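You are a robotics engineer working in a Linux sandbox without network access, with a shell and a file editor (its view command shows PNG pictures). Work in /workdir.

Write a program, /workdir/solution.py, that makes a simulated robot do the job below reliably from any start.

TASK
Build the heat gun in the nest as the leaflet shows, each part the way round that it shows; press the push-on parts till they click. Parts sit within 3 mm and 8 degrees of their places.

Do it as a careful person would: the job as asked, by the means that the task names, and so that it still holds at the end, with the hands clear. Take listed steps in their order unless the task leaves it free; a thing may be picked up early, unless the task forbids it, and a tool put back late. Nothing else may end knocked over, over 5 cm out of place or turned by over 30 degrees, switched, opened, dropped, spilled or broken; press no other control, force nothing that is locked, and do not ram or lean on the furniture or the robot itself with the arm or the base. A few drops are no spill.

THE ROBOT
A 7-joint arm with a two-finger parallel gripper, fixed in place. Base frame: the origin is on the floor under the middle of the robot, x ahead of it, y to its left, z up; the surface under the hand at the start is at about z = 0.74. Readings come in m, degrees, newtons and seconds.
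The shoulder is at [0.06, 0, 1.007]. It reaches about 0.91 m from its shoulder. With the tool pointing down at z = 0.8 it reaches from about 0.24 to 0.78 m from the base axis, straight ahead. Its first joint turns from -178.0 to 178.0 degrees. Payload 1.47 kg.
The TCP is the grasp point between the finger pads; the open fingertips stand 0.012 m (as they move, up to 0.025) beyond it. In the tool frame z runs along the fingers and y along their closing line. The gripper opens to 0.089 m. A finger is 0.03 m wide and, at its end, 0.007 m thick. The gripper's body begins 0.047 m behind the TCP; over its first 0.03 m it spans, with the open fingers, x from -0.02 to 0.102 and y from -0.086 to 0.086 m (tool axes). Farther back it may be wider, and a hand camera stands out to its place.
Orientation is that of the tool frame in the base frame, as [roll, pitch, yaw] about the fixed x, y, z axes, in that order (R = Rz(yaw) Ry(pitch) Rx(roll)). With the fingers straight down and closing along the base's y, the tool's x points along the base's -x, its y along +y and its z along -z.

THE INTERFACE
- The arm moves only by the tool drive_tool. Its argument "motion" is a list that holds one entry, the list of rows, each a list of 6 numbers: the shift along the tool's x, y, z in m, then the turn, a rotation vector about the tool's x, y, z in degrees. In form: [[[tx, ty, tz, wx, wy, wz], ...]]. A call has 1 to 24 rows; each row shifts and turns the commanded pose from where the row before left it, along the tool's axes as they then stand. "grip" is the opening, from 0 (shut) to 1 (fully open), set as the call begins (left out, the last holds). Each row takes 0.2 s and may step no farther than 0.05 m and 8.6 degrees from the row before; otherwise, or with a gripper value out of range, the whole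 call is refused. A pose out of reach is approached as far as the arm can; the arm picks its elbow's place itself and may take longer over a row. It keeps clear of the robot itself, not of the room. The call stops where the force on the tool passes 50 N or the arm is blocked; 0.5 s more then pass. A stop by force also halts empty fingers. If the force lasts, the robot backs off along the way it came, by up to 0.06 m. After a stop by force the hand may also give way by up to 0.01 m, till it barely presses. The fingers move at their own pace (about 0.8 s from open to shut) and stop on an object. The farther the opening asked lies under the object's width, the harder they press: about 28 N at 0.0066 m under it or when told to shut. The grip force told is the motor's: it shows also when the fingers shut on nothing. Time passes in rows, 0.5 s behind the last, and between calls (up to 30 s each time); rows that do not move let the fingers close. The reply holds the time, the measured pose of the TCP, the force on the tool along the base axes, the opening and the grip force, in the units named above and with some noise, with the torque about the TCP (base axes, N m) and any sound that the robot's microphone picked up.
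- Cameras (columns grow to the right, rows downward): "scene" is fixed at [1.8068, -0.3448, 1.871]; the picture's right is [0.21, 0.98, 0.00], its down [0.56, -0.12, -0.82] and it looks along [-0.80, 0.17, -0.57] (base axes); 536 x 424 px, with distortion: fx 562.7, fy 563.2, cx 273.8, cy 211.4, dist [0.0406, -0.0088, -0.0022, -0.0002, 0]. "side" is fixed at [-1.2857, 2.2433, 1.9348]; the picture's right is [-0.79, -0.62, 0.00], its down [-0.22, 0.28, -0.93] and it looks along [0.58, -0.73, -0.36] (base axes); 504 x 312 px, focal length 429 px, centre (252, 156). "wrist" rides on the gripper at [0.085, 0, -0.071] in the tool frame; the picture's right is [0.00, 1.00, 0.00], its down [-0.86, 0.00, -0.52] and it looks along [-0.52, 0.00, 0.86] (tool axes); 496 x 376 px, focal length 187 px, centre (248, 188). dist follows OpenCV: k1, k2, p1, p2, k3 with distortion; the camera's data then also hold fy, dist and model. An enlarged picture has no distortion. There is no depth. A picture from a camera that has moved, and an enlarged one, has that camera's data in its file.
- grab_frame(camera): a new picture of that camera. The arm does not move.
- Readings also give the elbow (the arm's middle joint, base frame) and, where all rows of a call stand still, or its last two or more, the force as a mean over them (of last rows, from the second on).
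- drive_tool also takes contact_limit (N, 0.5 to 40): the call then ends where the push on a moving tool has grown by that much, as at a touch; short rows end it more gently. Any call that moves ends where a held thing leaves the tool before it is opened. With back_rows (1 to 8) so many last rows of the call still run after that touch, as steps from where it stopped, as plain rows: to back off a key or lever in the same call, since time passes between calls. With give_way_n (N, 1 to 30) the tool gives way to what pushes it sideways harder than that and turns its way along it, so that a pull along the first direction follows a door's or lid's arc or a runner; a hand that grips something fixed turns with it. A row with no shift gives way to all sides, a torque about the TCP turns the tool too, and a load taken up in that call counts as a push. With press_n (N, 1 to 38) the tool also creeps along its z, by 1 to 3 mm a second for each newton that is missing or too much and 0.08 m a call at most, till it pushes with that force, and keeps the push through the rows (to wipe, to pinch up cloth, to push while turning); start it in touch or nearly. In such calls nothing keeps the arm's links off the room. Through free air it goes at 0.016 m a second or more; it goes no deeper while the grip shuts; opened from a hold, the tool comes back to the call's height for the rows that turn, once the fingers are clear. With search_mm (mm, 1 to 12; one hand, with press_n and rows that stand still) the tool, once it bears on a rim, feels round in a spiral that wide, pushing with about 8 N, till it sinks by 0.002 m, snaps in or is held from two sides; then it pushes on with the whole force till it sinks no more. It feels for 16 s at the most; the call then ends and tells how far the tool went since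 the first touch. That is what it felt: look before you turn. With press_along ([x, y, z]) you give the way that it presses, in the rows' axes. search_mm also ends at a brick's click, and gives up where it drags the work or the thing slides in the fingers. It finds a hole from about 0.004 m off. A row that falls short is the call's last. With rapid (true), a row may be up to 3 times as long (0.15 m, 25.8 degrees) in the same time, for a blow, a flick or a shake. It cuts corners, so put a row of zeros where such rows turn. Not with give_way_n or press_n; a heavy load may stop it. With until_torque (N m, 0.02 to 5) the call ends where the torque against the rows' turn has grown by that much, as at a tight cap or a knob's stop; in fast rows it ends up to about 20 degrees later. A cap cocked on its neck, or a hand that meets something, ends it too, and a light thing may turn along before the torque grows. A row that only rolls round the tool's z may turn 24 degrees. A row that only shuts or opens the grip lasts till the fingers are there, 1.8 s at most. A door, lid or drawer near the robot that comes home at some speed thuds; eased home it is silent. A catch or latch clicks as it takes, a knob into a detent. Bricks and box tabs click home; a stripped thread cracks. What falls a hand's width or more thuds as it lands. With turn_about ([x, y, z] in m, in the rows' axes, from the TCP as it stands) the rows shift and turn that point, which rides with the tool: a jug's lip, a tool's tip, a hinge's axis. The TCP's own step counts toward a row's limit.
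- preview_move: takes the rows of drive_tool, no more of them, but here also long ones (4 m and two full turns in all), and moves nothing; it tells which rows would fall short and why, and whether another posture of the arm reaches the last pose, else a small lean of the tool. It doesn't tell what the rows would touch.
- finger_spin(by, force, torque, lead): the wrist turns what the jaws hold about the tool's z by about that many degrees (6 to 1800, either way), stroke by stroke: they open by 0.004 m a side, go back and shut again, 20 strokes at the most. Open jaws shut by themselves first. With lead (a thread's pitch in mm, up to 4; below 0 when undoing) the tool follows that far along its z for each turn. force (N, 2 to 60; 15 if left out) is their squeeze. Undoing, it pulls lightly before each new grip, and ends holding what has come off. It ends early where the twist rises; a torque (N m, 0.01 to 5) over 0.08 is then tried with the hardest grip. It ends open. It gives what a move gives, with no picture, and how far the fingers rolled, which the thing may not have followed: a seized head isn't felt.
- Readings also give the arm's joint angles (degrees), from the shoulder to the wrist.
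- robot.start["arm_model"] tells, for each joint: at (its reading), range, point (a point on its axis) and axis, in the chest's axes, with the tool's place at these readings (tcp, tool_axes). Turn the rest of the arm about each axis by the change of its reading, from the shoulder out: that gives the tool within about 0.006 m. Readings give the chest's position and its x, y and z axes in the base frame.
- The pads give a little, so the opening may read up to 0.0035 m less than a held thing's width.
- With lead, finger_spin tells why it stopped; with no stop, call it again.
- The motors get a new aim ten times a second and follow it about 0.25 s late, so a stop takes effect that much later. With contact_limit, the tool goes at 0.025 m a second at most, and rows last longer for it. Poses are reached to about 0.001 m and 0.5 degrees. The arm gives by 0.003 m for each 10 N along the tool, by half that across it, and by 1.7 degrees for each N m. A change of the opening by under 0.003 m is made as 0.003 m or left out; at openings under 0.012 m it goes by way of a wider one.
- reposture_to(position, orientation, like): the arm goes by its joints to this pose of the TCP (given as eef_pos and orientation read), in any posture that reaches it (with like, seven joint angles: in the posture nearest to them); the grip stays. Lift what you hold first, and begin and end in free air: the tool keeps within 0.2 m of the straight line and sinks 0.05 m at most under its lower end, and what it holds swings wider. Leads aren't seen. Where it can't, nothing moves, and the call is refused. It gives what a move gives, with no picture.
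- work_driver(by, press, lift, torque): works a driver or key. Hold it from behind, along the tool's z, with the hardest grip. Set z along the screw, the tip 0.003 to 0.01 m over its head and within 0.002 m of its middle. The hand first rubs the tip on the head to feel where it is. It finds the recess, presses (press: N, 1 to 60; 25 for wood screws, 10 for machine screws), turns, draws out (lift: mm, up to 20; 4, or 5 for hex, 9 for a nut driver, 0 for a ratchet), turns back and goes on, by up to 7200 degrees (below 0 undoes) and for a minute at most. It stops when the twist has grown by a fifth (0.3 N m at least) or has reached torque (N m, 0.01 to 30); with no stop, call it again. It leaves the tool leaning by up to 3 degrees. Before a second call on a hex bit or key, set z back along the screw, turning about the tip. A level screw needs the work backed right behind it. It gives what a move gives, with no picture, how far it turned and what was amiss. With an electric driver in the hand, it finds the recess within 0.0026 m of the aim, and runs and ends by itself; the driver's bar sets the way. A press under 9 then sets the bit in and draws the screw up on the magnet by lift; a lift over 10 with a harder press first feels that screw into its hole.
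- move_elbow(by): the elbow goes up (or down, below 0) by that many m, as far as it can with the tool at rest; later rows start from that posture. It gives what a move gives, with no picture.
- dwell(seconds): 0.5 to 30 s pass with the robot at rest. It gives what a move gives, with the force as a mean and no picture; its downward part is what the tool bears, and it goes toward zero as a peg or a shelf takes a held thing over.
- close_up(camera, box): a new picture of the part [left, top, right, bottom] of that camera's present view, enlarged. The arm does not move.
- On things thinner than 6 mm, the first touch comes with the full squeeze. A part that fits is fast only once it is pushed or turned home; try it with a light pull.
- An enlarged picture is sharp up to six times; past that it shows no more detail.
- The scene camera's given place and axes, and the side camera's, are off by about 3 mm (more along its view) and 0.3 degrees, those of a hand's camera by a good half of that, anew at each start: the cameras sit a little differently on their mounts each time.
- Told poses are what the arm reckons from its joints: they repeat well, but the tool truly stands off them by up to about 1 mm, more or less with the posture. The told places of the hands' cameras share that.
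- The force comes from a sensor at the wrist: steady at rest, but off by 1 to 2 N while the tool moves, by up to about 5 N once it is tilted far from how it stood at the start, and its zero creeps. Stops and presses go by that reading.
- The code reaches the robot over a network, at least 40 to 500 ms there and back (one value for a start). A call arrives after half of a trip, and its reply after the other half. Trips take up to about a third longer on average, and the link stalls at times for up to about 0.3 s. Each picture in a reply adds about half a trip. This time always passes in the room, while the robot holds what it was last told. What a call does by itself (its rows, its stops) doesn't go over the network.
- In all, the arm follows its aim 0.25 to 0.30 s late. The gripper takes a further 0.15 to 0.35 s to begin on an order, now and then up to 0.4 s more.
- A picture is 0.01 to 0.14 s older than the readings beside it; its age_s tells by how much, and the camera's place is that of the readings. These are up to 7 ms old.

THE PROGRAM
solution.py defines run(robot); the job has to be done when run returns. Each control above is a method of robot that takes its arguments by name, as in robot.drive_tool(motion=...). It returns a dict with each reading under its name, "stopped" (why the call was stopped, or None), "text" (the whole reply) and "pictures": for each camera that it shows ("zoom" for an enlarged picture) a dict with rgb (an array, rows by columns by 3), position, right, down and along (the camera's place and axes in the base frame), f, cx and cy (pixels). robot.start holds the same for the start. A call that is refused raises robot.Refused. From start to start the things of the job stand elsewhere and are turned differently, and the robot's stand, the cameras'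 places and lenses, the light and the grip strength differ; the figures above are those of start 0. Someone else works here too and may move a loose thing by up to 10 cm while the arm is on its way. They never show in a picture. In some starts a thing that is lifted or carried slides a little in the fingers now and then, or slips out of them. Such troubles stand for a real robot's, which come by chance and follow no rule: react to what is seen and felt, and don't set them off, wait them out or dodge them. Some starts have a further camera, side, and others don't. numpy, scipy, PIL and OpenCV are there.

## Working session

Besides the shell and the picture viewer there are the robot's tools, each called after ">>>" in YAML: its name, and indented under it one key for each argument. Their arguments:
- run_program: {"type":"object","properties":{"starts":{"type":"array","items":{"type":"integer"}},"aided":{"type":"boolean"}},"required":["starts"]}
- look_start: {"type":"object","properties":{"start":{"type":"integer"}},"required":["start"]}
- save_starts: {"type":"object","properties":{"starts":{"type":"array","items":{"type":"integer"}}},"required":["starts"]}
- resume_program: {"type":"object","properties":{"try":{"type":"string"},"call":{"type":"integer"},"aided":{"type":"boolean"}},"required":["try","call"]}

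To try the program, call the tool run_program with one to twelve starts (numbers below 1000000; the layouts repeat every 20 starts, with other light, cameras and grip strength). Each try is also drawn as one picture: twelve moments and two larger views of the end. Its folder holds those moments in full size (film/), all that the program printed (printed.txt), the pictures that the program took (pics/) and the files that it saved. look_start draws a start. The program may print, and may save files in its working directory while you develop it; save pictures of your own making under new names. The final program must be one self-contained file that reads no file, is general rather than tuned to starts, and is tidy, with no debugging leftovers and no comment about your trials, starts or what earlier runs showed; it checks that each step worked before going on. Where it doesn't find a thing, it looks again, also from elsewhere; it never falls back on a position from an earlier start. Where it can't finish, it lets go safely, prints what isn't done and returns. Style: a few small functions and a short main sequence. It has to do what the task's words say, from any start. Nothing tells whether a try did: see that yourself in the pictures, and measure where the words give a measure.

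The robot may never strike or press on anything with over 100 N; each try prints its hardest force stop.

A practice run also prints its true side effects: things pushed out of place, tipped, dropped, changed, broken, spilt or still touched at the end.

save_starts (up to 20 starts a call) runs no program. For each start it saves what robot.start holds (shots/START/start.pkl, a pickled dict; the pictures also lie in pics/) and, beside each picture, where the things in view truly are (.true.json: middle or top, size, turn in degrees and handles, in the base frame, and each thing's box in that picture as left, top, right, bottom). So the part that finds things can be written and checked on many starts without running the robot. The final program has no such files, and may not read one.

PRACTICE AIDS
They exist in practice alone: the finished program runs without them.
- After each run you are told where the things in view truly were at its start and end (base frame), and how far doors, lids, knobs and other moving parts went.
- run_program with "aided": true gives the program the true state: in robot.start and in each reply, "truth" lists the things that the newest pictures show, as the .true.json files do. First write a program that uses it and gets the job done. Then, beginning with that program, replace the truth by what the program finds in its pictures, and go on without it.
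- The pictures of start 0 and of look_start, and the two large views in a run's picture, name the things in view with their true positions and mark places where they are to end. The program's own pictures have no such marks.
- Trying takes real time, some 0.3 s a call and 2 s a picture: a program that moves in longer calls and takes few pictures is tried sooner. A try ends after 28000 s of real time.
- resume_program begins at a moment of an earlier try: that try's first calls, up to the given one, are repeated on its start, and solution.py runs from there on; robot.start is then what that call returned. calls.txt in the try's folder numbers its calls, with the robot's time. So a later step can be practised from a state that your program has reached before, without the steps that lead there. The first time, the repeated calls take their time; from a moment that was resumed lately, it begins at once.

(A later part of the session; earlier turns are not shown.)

```bash
cd /workdir && cut -c1-220 runs/015_start15/printed.txt
```

```text
> fit_part lower half
 > plan_seating lower half
  plan lower half 0.2s merit 14.3 w42 spread 6.0 short 0.0 tip [81.2 -55.1 -12.0] z [0.00 0.00 -1.00] x [0.26 0.97 0.00] pick [-0 0 2] place [-0 0 -31]
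 > take lower half
  > sight lower half
   #83 t195 24r [-113.5 432.0 8.9] {'grip': 0.608} -> [333.0 -65.9 859.6] F[0.1 -0.1 0.7] M[0.02 0.02 -0.01] g54.0/0 
   #84 t197 4r [-11.5 33.0 0.5] {'grip': 0.608} -> [315.0 -95.3 859.6] F[0.0 -0.1 0.5] M[0.04 -0.01 -0.01] g54.0/0 
      lack(gun) [0.63 -1.45 -0.18] [0.00 0.10 0.24]
   #86 t199 8r [74.6 0.6 49.5] {'grip': 0.608} -> [386.0 -118.9 809.8] F[0.7 0.0 0.1] M[0.02 0.09 0.00] g54.0/0 
   fit lower half [85, 87] [0.78 0.54 -0.19 -0.09 0.19 0.04] score 0.66 [0.69 0.64]
  #88 t201 4r [0.3 -0.7 10.1]  -> [386.2 -117.9 800.1] F[0.2 0.0 0.5] M[0.01 0.04 -0.01] g54.0/0 
     lack(gun) [0.47 -0.47 -0.40] [-0.15 -0.05 0.20]
  #89 t203 3r [-0.1 0.2 0.1]  -> [386.2 -118.0 799.8] F[-0.1 -0.2 0.4] M[0.02 -0.01 0.00] g54.0/0 
     lack(gun) [0.37 -0.47 -0.10] [-0.15 -0.05 0.20]
  #90 t204 3r [-0.1 0.2 0.0]  -> [386.1 -118.0 799.7] F[0.0 -0.1 0.2] M[0.01 0.00 -0.02] g54.0/0 
     lack(gun) [0.30 -0.16 -0.00] [0.15 0.35 -0.30]
  #91 t206 7r [0.0 0.1 19.3] {'contact_limit': 6} -> [386.2 -118.4 780.1] F[0.2 0.0 0.4] M[0.02 0.03 0.00] g54.0/0 
     lack(gun) [-0.22 -0.50 0.30] [0.25 -0.25 -0.20]
  #92 t208 1r [0.0 -0.0 -0.0] {'grip': 0.0} -> [386.5 -118.8 780.3] F[-0.2 -0.1 1.6] M[0.07 0.13 0.02] g42.0/28 
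 > insert lower half
  > sight nest
   #93 t209 18r [-71.5 -245.2 -109.1]  -> [385.9 -119.2 888.1] F[-0.2 -0.2 0.3] M[0.04 0.00 -0.01] g30.5/1 stopped in row 4: the held thing left the tool; the commanded pose is now the measured one
   !! sight the lower half is not where it was
  !! insert the lower half is not where it was
 > recover lower half
  #94 t210 1r [0.0 -0.0 0.0]  -> [386.2 -119.0 888.2] F[0.2 -0.2 0.2] M[0.04 0.03 -0.01] g0.0/23 
  #95 t214 8r [-78.9 -2.7 -109.8] {'grip': 1} -> [311.8 -90.8 997.4] F[-0.2 -0.2 0.3] M[0.03 -0.03 -0.02] g88.8/0 
     lack(gun) [0.18 0.22 0.31] [-0.20 0.10 -0.06]
  search lower half 96 0.68 [389.9 -114.4 752.7]
 > plan_seating lower half
  plan lower half 0.2s merit 14.3 w42 spread 6.0 short 0.0 tip [81.2 -55.1 -12.0] z [0.00 0.00 -1.00] x [0.26 0.97 0.00] pick [-0 0 2] place [-0 0 -31]
 > take lower half
  > sight lower half
   #98 t219 8r [0.4 0.2 138.0] {'grip': 0.608} -> [311.9 -91.5 859.6] F[0.1 -0.3 0.4] M[0.05 0.01 -0.01] g53.5/0 
      lack(gun) [-0.52 0.10 -0.01] [-0.05 -0.05 0.16]
   #100 t222 8r [75.1 -0.2 49.4] {'grip': 0.608} -> [384.3 -113.3 809.9] F[0.2 -0.3 0.5] M[0.04 0.03 -0.01] g54.0/0 
   fit lower half [99, 101] [-0.14 -0.59 0.08 0.17 0.50 -0.10] score 0.65 [0.68 0.62]
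  #102 t224 4r [0.1 0.6 9.8]  -> [383.5 -114.0 799.8] F[0.0 -0.3 0.5] M[0.04 0.00 -0.01] g53.5/0 
     lack(gun) [-0.34 0.24 0.41] [0.17 -0.19 0.16]
  #103 t225 3r [0.1 -0.1 -0.1]  -> [383.7 -113.7 799.8] F[0.2 -0.5 0.2] M[0.08 0.02 0.00] g53.5/0 
     lack(gun) [-0.04 0.04 0.41] [0.17 -0.19 0.16]
  #104 t227 7r [0.3 -0.0 19.5] {'contact_limit': 6} -> [383.8 -113.8 780.4] F[0.1 -0.2 0.5] M[0.04 0.02 0.00] g53.5/0 
     lack(gun) [0.07 0.01 0.14] [-0.24 0.11 -0.24]
  #105 t229 1r [0.0 0.0 0.0] {'grip': 0.0} -> [384.0 -113.9 780.5] F[0.1 -0.1 0.4] M[0.02 0.03 -0.01] g42.0/28 
 > insert lower half
  > sight nest
   #106 t234 18r [-68.7 -242.1 -107.4]  -> [386.8 137.2 887.7] F[0.2 -0.2 0.6] M[0.04 0.02 -0.01] g31.1/0 stopped in row 18: the held thing left the tool; the commanded pose is now the measured one
   !! sight the lower half is not where it was
  !! insert the lower half is not where it was
 > recover lower half
  #107 t234 1r [0.0 0.0 0.0]  -> [386.8 137.2 887.6] F[0.0 -0.3 0.5] M[0.05 0.00 -0.01] g0.0/20 
  #108 t240 17r [-9.2 238.4 -109.5] {'grip': 1} -> [309.3 -87.1 997.9] F[0.0 -0.2 0.2] M[0.03 0.00 -0.01] g88.8/0 
     lack(gun) [-0.06 0.25 -0.19] [-0.00 0.10 -0.06]
  search lower half 110 0.54 [376.7 156.3 752.4]
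  fit lower half [110] [-0.02 0.76 0.00 0.00 0.00 0.32] score 0.53 [0.52]
  search lower half 110 0.53 [376.5 158.0 752.4]
  fit lower half [110] [0.20 -0.49 0.00 0.00 0.00 -0.18] score 0.53 [0.52]
  search lower half 110 0.54 [377.2 156.1 752.4]
  fit lower half [110] [-0.60 1.00 0.00 0.00 0.00 0.51] score 0.52 [0.52]
 > plan_seating lower half
  plan lower half 0.4s merit 10.3 w42 spread 6.0 short 0.0 tip [71.4 -91.8 -12.0] z [0.00 0.00 -1.00] x [0.26 0.97 0.00] pick [-0 0 -42] place [-0 0 -34]
 > take lower half
  > sight lower half
   #111 t252 22r [-119.3 -246.6 138.4] {'grip': 0.608} -> [258.9 178.6 858.6] F[0.2 -0.6 0.4] M[0.09 0.03 -0.01] g54.0/0 
      lack(gun) [-0.18 0.34 0.83] [0.20 -0.00 0.02]
   #113 t255 9r [75.1 -0.0 49.8] {'grip': 0.608} -> [333.1 164.7 809.2] F[-0.4 -0.4 0.1] M[0.06 -0.04 0.01] g54.0/0 
   fit lower half [112, 114] [-0.61 -1.10 0.75 0.40 0.32 0.44] score 0.16 [0.15 0.15]
   !! sight the lower half is not where it was
  !! take the lower half is not where it was
 > recover lower half
  #115 t256 2r [-0.0 0.0 -60.1]  -> [332.9 164.9 869.3] F[0.1 -0.3 0.3] M[0.05 0.02 -0.01] g54.0/0 
  #116 t260 11r [-35.2 41.0 -128.5] {'grip': 1} -> [300.8 120.0 997.8] F[-0.1 -0.2 0.4] M[0.03 -0.01 -0.01] g88.8/0 
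     lack(gun) [0.38 -0.21 -0.10] [-0.00 -0.10 0.25]
  search lower half 117 0.55 [377.2 141.0 752.4]
 > plan_seating lower half
  plan lower half 1.1s merit 5.9 w42 spread 6.0 short 0.0 tip [70.9 -93.7 -10.0] z [0.00 0.00 -1.00] x [0.26 0.97 0.00] pick [-0 0 -39] place [-0 0 -34]
 > take lower half
  > sight lower half
   #119 t267 13r [-33.6 -48.5 138.3] {'grip': 0.608} -> [258.2 162.7 858.9] F[-0.1 -0.3 0.4] M[0.05 -0.02 -0.01] g54.0/0 
      lack(gun) [-0.24 -0.38 0.52] [0.10 0.10 0.07]
   #121 t269 9r [74.8 0.0 49.9] {'grip': 0.608} -> [331.3 148.3 809.1] F[-0.2 -0.3 0.2] M[0.04 -0.02 -0.01] g54.0/0 
   fit lower half [120, 122] [-0.90 -0.36 1.61 0.40 0.47 -0.34] score 0.41 [0.45 0.36]
  #123 t271 3r [-0.5 0.2 7.9]  -> [330.1 148.9 801.5] F[0.1 -0.4 0.4] M[0.07 0.02 -0.01] g54.0/0 
     lack(gun) [0.17 0.67 -0.15] [0.01 -0.24 -0.09]
  #124 t273 3r [0.3 0.0 0.1]  -> [331.4 148.8 801.6] F[0.1 -0.2 0.6] M[0.03 0.01 -0.02] g54.0/0 
     lack(gun) [0.11 -0.64 -0.25] [-0.09 -0.24 -0.09]
  #125 t274 3r [-0.2 0.1 0.1]  -> [331.2 148.8 801.7] F[0.0 -0.3 0.5] M[0.05 0.00 -0.01] g54.0/0 
     lack(gun) [0.11 -0.44 -0.35] [-0.09 -0.24 -0.09]
  #126 t275 3r [-0.1 0.1 0.1]  -> [330.8 148.5 801.4] F[-0.1 0.0 0.6] M[0.00 -0.01 -0.01] g54.0/0 
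     lack(gun) [-0.23 -0.03 -0.05] [0.01 -0.24 -0.09]
  #127 t277 6r [0.2 0.0 17.3] {'contact_limit': 6} -> [330.3 149.4 783.8] F[0.5 -0.1 0.6] M[0.02 0.07 0.00] g54.0/0 
     lack(gun) [0.67 0.46 0.25] [0.01 -0.24 -0.09]
  #128 t279 1r [-0.0 0.0 0.0] {'grip': 0.0} -> [330.2 149.2 783.8] F[0.2 0.0 0.7] M[-0.01 0.01 -0.01] g42.0/27 
 > insert lower half
  > sight nest
   #129 t281 7r [16.7 -2.3 -106.3]  -> [348.2 146.9 889.6] F[0.1 -0.2 -0.3] M[0.05 0.04 -0.01] g42.0/27 
      lack(gun) [-0.28 -0.01 0.50] [-0.23 0.24 -0.01]
   #131 t284 8r [74.8 -0.3 53.8]  -> [420.8 128.0 836.2] F[0.1 -0.2 -0.1] M[0.04 0.07 0.00] g42.0/28 
   fit nest [130, 132] [0.12 0.25 -0.26 0.01 0.20 0.10] score 0.48 [0.41 0.71]
  > measure_hold 
   fit lower half [133] [0.22 -0.06 -0.29 -0.12 -1.59 -0.25] score 0.34 [0.34]
  #134 t286 3r [-0.9 -0.3 7.8]  -> [419.9 128.6 828.1] F[0.5 -0.5 -0.5] M[0.08 0.12 -0.01] g42.0/28 
     lack(gun) [0.16 0.01 0.20] [0.05 0.04 0.14]
  #135 t290 17r [-0.7 0.1 24.6] {'contact_limit': 5} -> [421.6 128.0 805.2] F[-0.2 -2.0 2.3] M[0.16 -0.19 -0.19] g42.0/27 
     lack(gun) [-0.27 -1.91 -1.61] [-0.34 -0.26 -0.16]
  > let_go 
   #136 t292 1r [0.0 0.0 0.0] {'grip': 0.518} -> [421.1 128.7 804.2] F[0.2 -0.3 0.3] M[0.04 0.03 -0.01] g45.6/0 
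 > check_seat lower half
  > sight lower half
   #137 t294 8r [-73.5 -0.5 -67.7]  -> [348.0 148.0 870.6] F[0.1 0.1 0.4] M[-0.02 0.02 0.00] g45.6/0 
      lack(gun) [-0.25 0.78 0.32] [0.10 0.20 0.10]
   #139 t297 7r [74.7 -0.1 23.1]  -> [420.8 128.7 849.1] F[0.1 -0.1 0.6] M[0.02 0.02 -0.01] g45.6/0 
   fit lower half [138, 140] [0.10 -1.13 1.72 0.05 0.15 -0.19] score 0.66 [0.68 0.64]
lower half off [ 0.3  -0.87  1.99  0.05  0.15 -0.19]
== checkpoint lower half call 140
> fit_part heater
 > plan_seating heater
  plan heater 3.4s merit 7.6 w34.9 spread 6.0 short 0.0 tip [212.5 -1.6 -4.6] z [-0.00 0.00 -1.00] x [1.00 -0.00 -0.00] pick [-0 0 -48] place [0 0 -88]
 > take heater
  > sight heater
   #141 t305 19r [434.9 139.1 -17.1] {'grip': 0.528} -> [609.6 -266.5 870.8] F[0.1 -0.1 0.3] M[0.01 0.03 -0.01] g45.6/0 
      lack(gun) [0.58 -0.84 -0.23] [-0.00 -0.20 0.09]
   #143 t307 7r [75.2 0.4 42.7] {'grip': 0.528} -> [623.6 -340.3 829.1] F[0.1 -0.3 0.4] M[0.05 0.02 0.00] g45.6/0 
   fit heater [142, 144] [-0.03 0.53 -0.39 -0.38 -0.17 0.11] score 0.71 [0.68 0.73]
  #145 t309 4r [-0.6 0.2 10.4]  -> [622.9 -340.1 818.4] F[0.2 0.0 0.5] M[0.01 0.03 -0.01] g45.6/0 
     lack(gun) [0.22 -0.13 -0.36] [0.10 0.31 0.08]
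  #146 t312 10r [-0.2 0.1 28.2] {'contact_limit': 6} -> [622.5 -339.9 790.5] F[-0.2 -0.1 0.4] M[0.03 -0.03 -0.01] g45.6/0 
     lack(gun) [0.21 0.23 -0.57] [0.09 -0.19 0.08]
  #147 t313 1r [-0.0 0.0 0.0] {'grip': 0.0} -> [622.4 -339.9 790.4] F[0.0 -0.1 0.7] M[0.00 0.00 -0.01] g34.7/28 
 > insert heater
  > sight lower half
   #148 t318 19r [-404.1 64.1 -99.6]  -> [515.1 61.5 887.4] F[0.2 -0.4 -0.4] M[0.04 0.01 -0.01] g34.7/28 
      lack(gun) [-0.19 -0.94 0.15] [0.03 0.03 -0.01]
   #150 t320 8r [74.8 0.1 45.1]  -> [514.2 -13.2 842.7] F[-0.4 -0.2 -0.3] M[0.00 -0.08 0.00] g34.7/28 
   fit lower half [149, 151] [0.04 -0.30 0.06 0.12 0.15 -0.01] score 0.52 [0.50 0.61]
  > measure_hold 
   fit heater [152] [-0.69 -0.11 -0.38 0.02 0.78 0.08] score 0.60 [0.60]
  #153 t322 3r [1.1 0.5 7.1]  -> [513.7 -14.4 836.1] F[0.0 -0.2 -0.4] M[0.01 0.01 -0.01] g34.7/28 
     lack(gun) [0.02 -0.19 -0.61] [-0.07 0.10 -0.08]
  #154 t327 17r [0.4 0.1 24.9] {'contact_limit': 5} -> [513.6 -13.7 810.7] F[0.3 -0.2 0.3] M[0.00 0.01 0.00] g34.7/28 
     lack(gun) [0.72 -0.24 0.09] [-0.07 -0.00 -0.18]
  > let_go 
   #155 t328 1r [0.0 -0.0 0.0] {'grip': 0.438} -> [513.7 -13.7 810.2] F[0.1 -0.1 0.3] M[0.02 0.01 0.00] g38.9/0 
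 > check_seat heater
  > sight heater
   #156 t331 8r [-76.2 -0.0 -59.9]  -> [513.6 61.5 871.5] F[0.1 -0.3 0.3] M[0.04 0.01 -0.01] g38.9/0 
      lack(gun) [0.20 0.23 0.06] [0.00 0.00 -0.00]
   #158 t333 7r [75.3 -0.1 15.3]  -> [513.7 -14.0 854.4] F[0.1 -0.3 0.6] M[0.05 0.02 0.00] g38.9/0 
   fit heater [157, 159] [1.06 0.72 -0.85 -0.03 0.41 -0.39] score 0.70 [0.72 0.67]
heater off [ 0.61  0.69 -0.84 -0.03  0.41 -0.39]
== checkpoint heater call 159
> fit_part vane ring
 > plan_seating vane ring
  plan vane ring 29.7s merit 6.5 w8 spread 6.0 short 5.8 tip [98.6 -1.6 17.8] z [-0.01 0.00 -1.00] x [0.00 1.00 0.00] pick [-0 0 48] place [0 0 -13]
 > take vane ring
  > sight vane ring
   #160 t361 24r [195.8 177.2 -19.2] {'grip': 0.225} -> [514.0 -330.5 871.4] F[0.3 -0.1 0.2] M[0.01 0.05 -0.01] g19.6/0 
   #161 t363 6r [-25.5 59.9 -0.0] {'grip': 0.225} -> [488.6 -391.0 871.6] F[0.2 -0.1 0.5] M[0.03 0.03 -0.01] g19.6/0 
      lack(gun) [0.44 0.43 -0.27] [0.10 0.10 -0.21]
   #163 t365 7r [75.1 0.0 35.6] {'grip': 0.225} -> [562.2 -379.1 837.4] F[0.3 -0.6 1.2] M[0.07 0.04 -0.02] g19.6/0 
   fit vane ring [162, 164] [-0.31 0.68 -0.55 -0.07 -0.06 2.39] score 0.37 [0.46 0.43]
  #165 t367 5r [0.6 -2.2 12.2]  -> [562.5 -374.8 823.7] F[0.2 -0.2 0.7] M[0.04 0.01 -0.01] g19.6/0 
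     lack(gun) [2.00 -0.12 1.51] [0.02 0.14 0.20]
  #166 t368 3r [-0.6 1.9 -1.5]  -> [562.1 -377.1 825.4] F[-0.1 -0.2 0.6] M[0.02 0.00 -0.01] g19.6/0 
     lack(gun) [-0.25 0.09 -0.18] [0.02 -0.36 0.20]
  #167 t370 4r [0.1 -0.1 11.2] {'contact_limit': 6} -> [561.9 -377.5 813.9] F[-0.1 -0.3 0.6] M[0.04 0.00 -0.01] g19.6/0 
     lack(gun) [-0.61 0.34 0.22] [-0.08 -0.26 0.20]
  #168 t372 1r [0.0 0.0 0.0] {'grip': 0.0} -> [562.8 -377.1 814.5] F[0.1 0.0 0.6] M[0.00 -0.04 -0.08] g8.1/27 
 > insert vane ring
  > sight lower half
   #169 t377 23r [-60.5 -477.9 -98.4]  -> [438.1 100.4 913.8] F[0.1 -0.1 0.3] M[0.01 0.01 0.00] g8.1/28 
      lack(gun) [0.13 0.40 -1.01] [-0.29 0.42 -0.00]
   #171 t379 8r [75.0 0.2 45.5]  -> [513.6 99.6 868.6] F[-0.1 -0.3 0.5] M[0.05 -0.01 -0.01] g8.1/28 
   fit lower half [170, 172] [-0.11 0.13 -0.66 -0.45 -0.10 0.00] score 0.60 [0.61 0.57]
  > measure_hold 
   fit vane ring [173] [-0.06 -0.19 -0.05 -0.41 0.04 0.23] score 0.60 [0.66]
  #174 t382 3r [0.5 0.1 7.5]  -> [514.3 100.1 860.5] F[0.0 0.0 0.2] M[0.00 0.00 -0.01] g8.1/28 
     lack(gun) [0.15 -0.47 -0.15] [-0.07 -0.28 -0.13]
  #175 t383 3r [-0.1 0.0 0.0]  -> [513.9 100.0 860.7] F[0.0 0.0 0.9] M[0.00 0.00 0.00] g8.1/28 
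     lack(gun) [0.01 0.10 -0.34] [0.03 0.12 -0.14]
  #176 t387 15r [0.0 0.2 22.1] {'contact_limit': 5} -> [513.8 100.7 838.8] F[0.2 -0.2 0.3] M[0.03 0.04 -0.01] g8.1/28 
     lack(gun) [0.74 0.08 -0.39] [0.03 0.12 -0.14]
  > let_go 
   #177 t388 1r [0.0 0.0 0.0] {'grip': 0.142} -> [513.8 100.7 838.7] F[0.2 -0.3 0.4] M[0.05 0.04 -0.01] g12.9/0 
 > check_seat vane ring
  > sight vane ring
   #178 t390 7r [-75.4 -0.7 -44.4]  -> [439.3 100.6 883.2] F[0.2 -0.1 0.4] M[0.01 0.03 0.00] g12.9/0 
      lack(gun) [-0.10 -0.50 0.50] [0.00 -0.00 0.00]
   #180 t393 7r [74.8 -0.0 -0.8]  -> [513.8 100.6 883.8] F[0.1 -0.2 0.4] M[0.02 0.03 -0.01] g12.9/0 
      lack(gun) [-0.10 0.00 -0.10] [0.00 -0.00 0.00]
   fit vane ring [179, 181] [-0.07 -1.03 -0.26 0.13 0.16 -0.86] score 0.64 [0.67 0.67]
vane ring off [-0.07 -1.03 -0.26  0.13  0.16 -0.86]
== checkpoint vane ring call 181
> fit_part motor
 > plan_seating motor
  plan motor 10.8s merit 2.3 w27.8 spread 6.0 short 4.8 tip [82.4 -1.2 1.7] z [0.86 -0.01 -0.50] x [-0.50 -0.00 -0.86] pick [-1 -30 -2] place [-57 18 73]
 > take motor
  > sight motor
   #182 t407 21r [-66.0 414.2 20.9] {'grip': 0.448} -> [334.5 -256.3 834.2] F[0.1 -0.2 0.5] M[0.05 0.03 -0.01] g40.0/0 
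   fit motor [183] [0.54 -0.51 -0.20 0.10 0.15 0.00] score 0.67 [0.71]
  #184 t409 4r [-4.6 0.3 9.3]  -> [334.3 -257.1 822.8] F[0.3 -0.1 0.2] M[0.03 0.04 -0.02] g40.0/0 
     lack(gun) [0.04 -0.12 0.60] [0.17 0.02 0.15]
  #185 t413 19r [-27.2 -0.0 47.4] {'contact_limit': 6} -> [334.0 -258.1 768.5] F[0.3 0.0 0.5] M[0.03 0.06 -0.04] g40.0/0 
     lack(gun) [-0.91 0.14 -0.00] [0.02 0.02 0.07]
  #186 t414 1r [0.0 -0.0 -0.0] {'grip': 0.0} -> [334.3 -258.1 769.2] F[0.7 -0.1 2.0] M[0.07 0.00 -0.02] g27.2/28 
 > insert motor
  > sight lower half
   #187 t420 24r [247.2 -176.2 -240.5]  -> [508.9 9.2 910.2] F[-0.2 0.1 -0.9] M[-0.04 -0.03 0.00] g27.2/28 
   #188 t422 5r [27.4 -0.0 -46.7]  -> [515.3 63.5 914.0] F[-0.1 0.3 -0.4] M[0.03 -0.03 -0.01] g27.2/28 
      lack(gun) [0.65 0.06 1.52] [0.09 -0.20 -0.12]
   #190 t424 10r [113.4 -0.4 -20.7]  -> [515.0 122.9 914.6] F[0.0 1.2 -0.4] M[-0.02 -0.01 -0.02] g27.2/28 out of reach, approached as far as the arm can: row 6 (row 6: joint 5, 6 at its end (1 is at the shoulder); short 
   fit lower half [189, 191] [1.52 0.99 1.49 0.42 -0.16 -0.11] score 0.54 [0.45 0.60]
  > measure_hold 
   fit motor [192] [-0.91 -0.05 -0.67 -0.02 0.10 -0.01] score 0.62 [0.66]
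  #193 t431 24r [65.0 0.6 26.0]  -> [513.3 133.0 845.9] F[0.2 0.6 -0.3] M[0.03 -0.01 -0.05] g27.2/28 
  #194 t432 8r [21.8 0.7 8.7]  -> [513.5 133.2 844.3] F[-0.1 0.4 -0.7] M[-0.01 -0.02 -0.01] g27.2/28 out of reach, approached as far as the arm can: row 2 (row 2: joint 5, 6 at its end (1 is at the shoulder); short by 0.
     lack(gun) [-3.07 1.54 -22.06] [0.27 0.04 0.01]
  #195 t433 3r [20.7 1.5 8.3]  -> [513.2 134.5 834.7] F[0.1 0.3 -0.5] M[0.03 -0.02 -0.04] g27.2/28 out of reach, approached as far as the arm can: row 1 (row 1: joint 5, 6 at its end (1 is at the shoulder); short by 0.01
     lack(gun) [-1.65 1.83 -12.28] [0.14 -0.46 0.11]
  #196 t434 3r [11.6 1.9 4.8]  -> [512.8 134.5 832.7] F[0.1 0.2 -0.4] M[0.04 -0.01 -0.05] g27.2/28 out of reach, approached as far as the arm can: row 1 (row 1: joint 5, 6 at its end (1 is at the shoulder); short by 0.01
     lack(gun) [-1.65 2.22 -10.27] [0.14 -0.46 0.11]
  #197 t435 3r [9.9 2.3 3.8]  -> [512.7 135.3 831.6] F[0.0 0.4 -0.6] M[0.00 -0.02 -0.02] g27.2/28 out of reach, approached as far as the arm can: row 1 (row 1: joint 5, 6 at its end (1 is at the shoulder); short by 0.008
     lack(gun) [-0.84 2.28 -9.17] [0.23 -0.46 0.16]
  #198 t436 3r [8.6 2.4 3.9]  -> [511.7 135.8 829.2] F[0.2 0.1 -0.8] M[0.02 0.00 -0.04] g27.2/28 out of reach, approached as far as the arm can: row 1 (row 1: joint 5, 6 at its end (1 is at the shoulder); short by 0.006 
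     lack(gun) [-0.41 3.19 -6.88] [0.39 -0.16 -0.44]
  #199 t438 13r [16.5 3.2 9.0] {'contact_limit': 5} -> [511.4 136.7 821.8] F[0.1 0.5 -0.9] M[-0.04 0.00 -0.03] g27.2/28 out of reach, approached as far as the arm can: row 7 (row 7: joint 5, 6 at its end (1 is at the sho
     lack(gun) [0.51 3.41 -11.35] [0.48 -0.16 -0.39]
  !! insert it does not go in
 !! fit_part it does not go in
gun.Trouble: it does not go in
```

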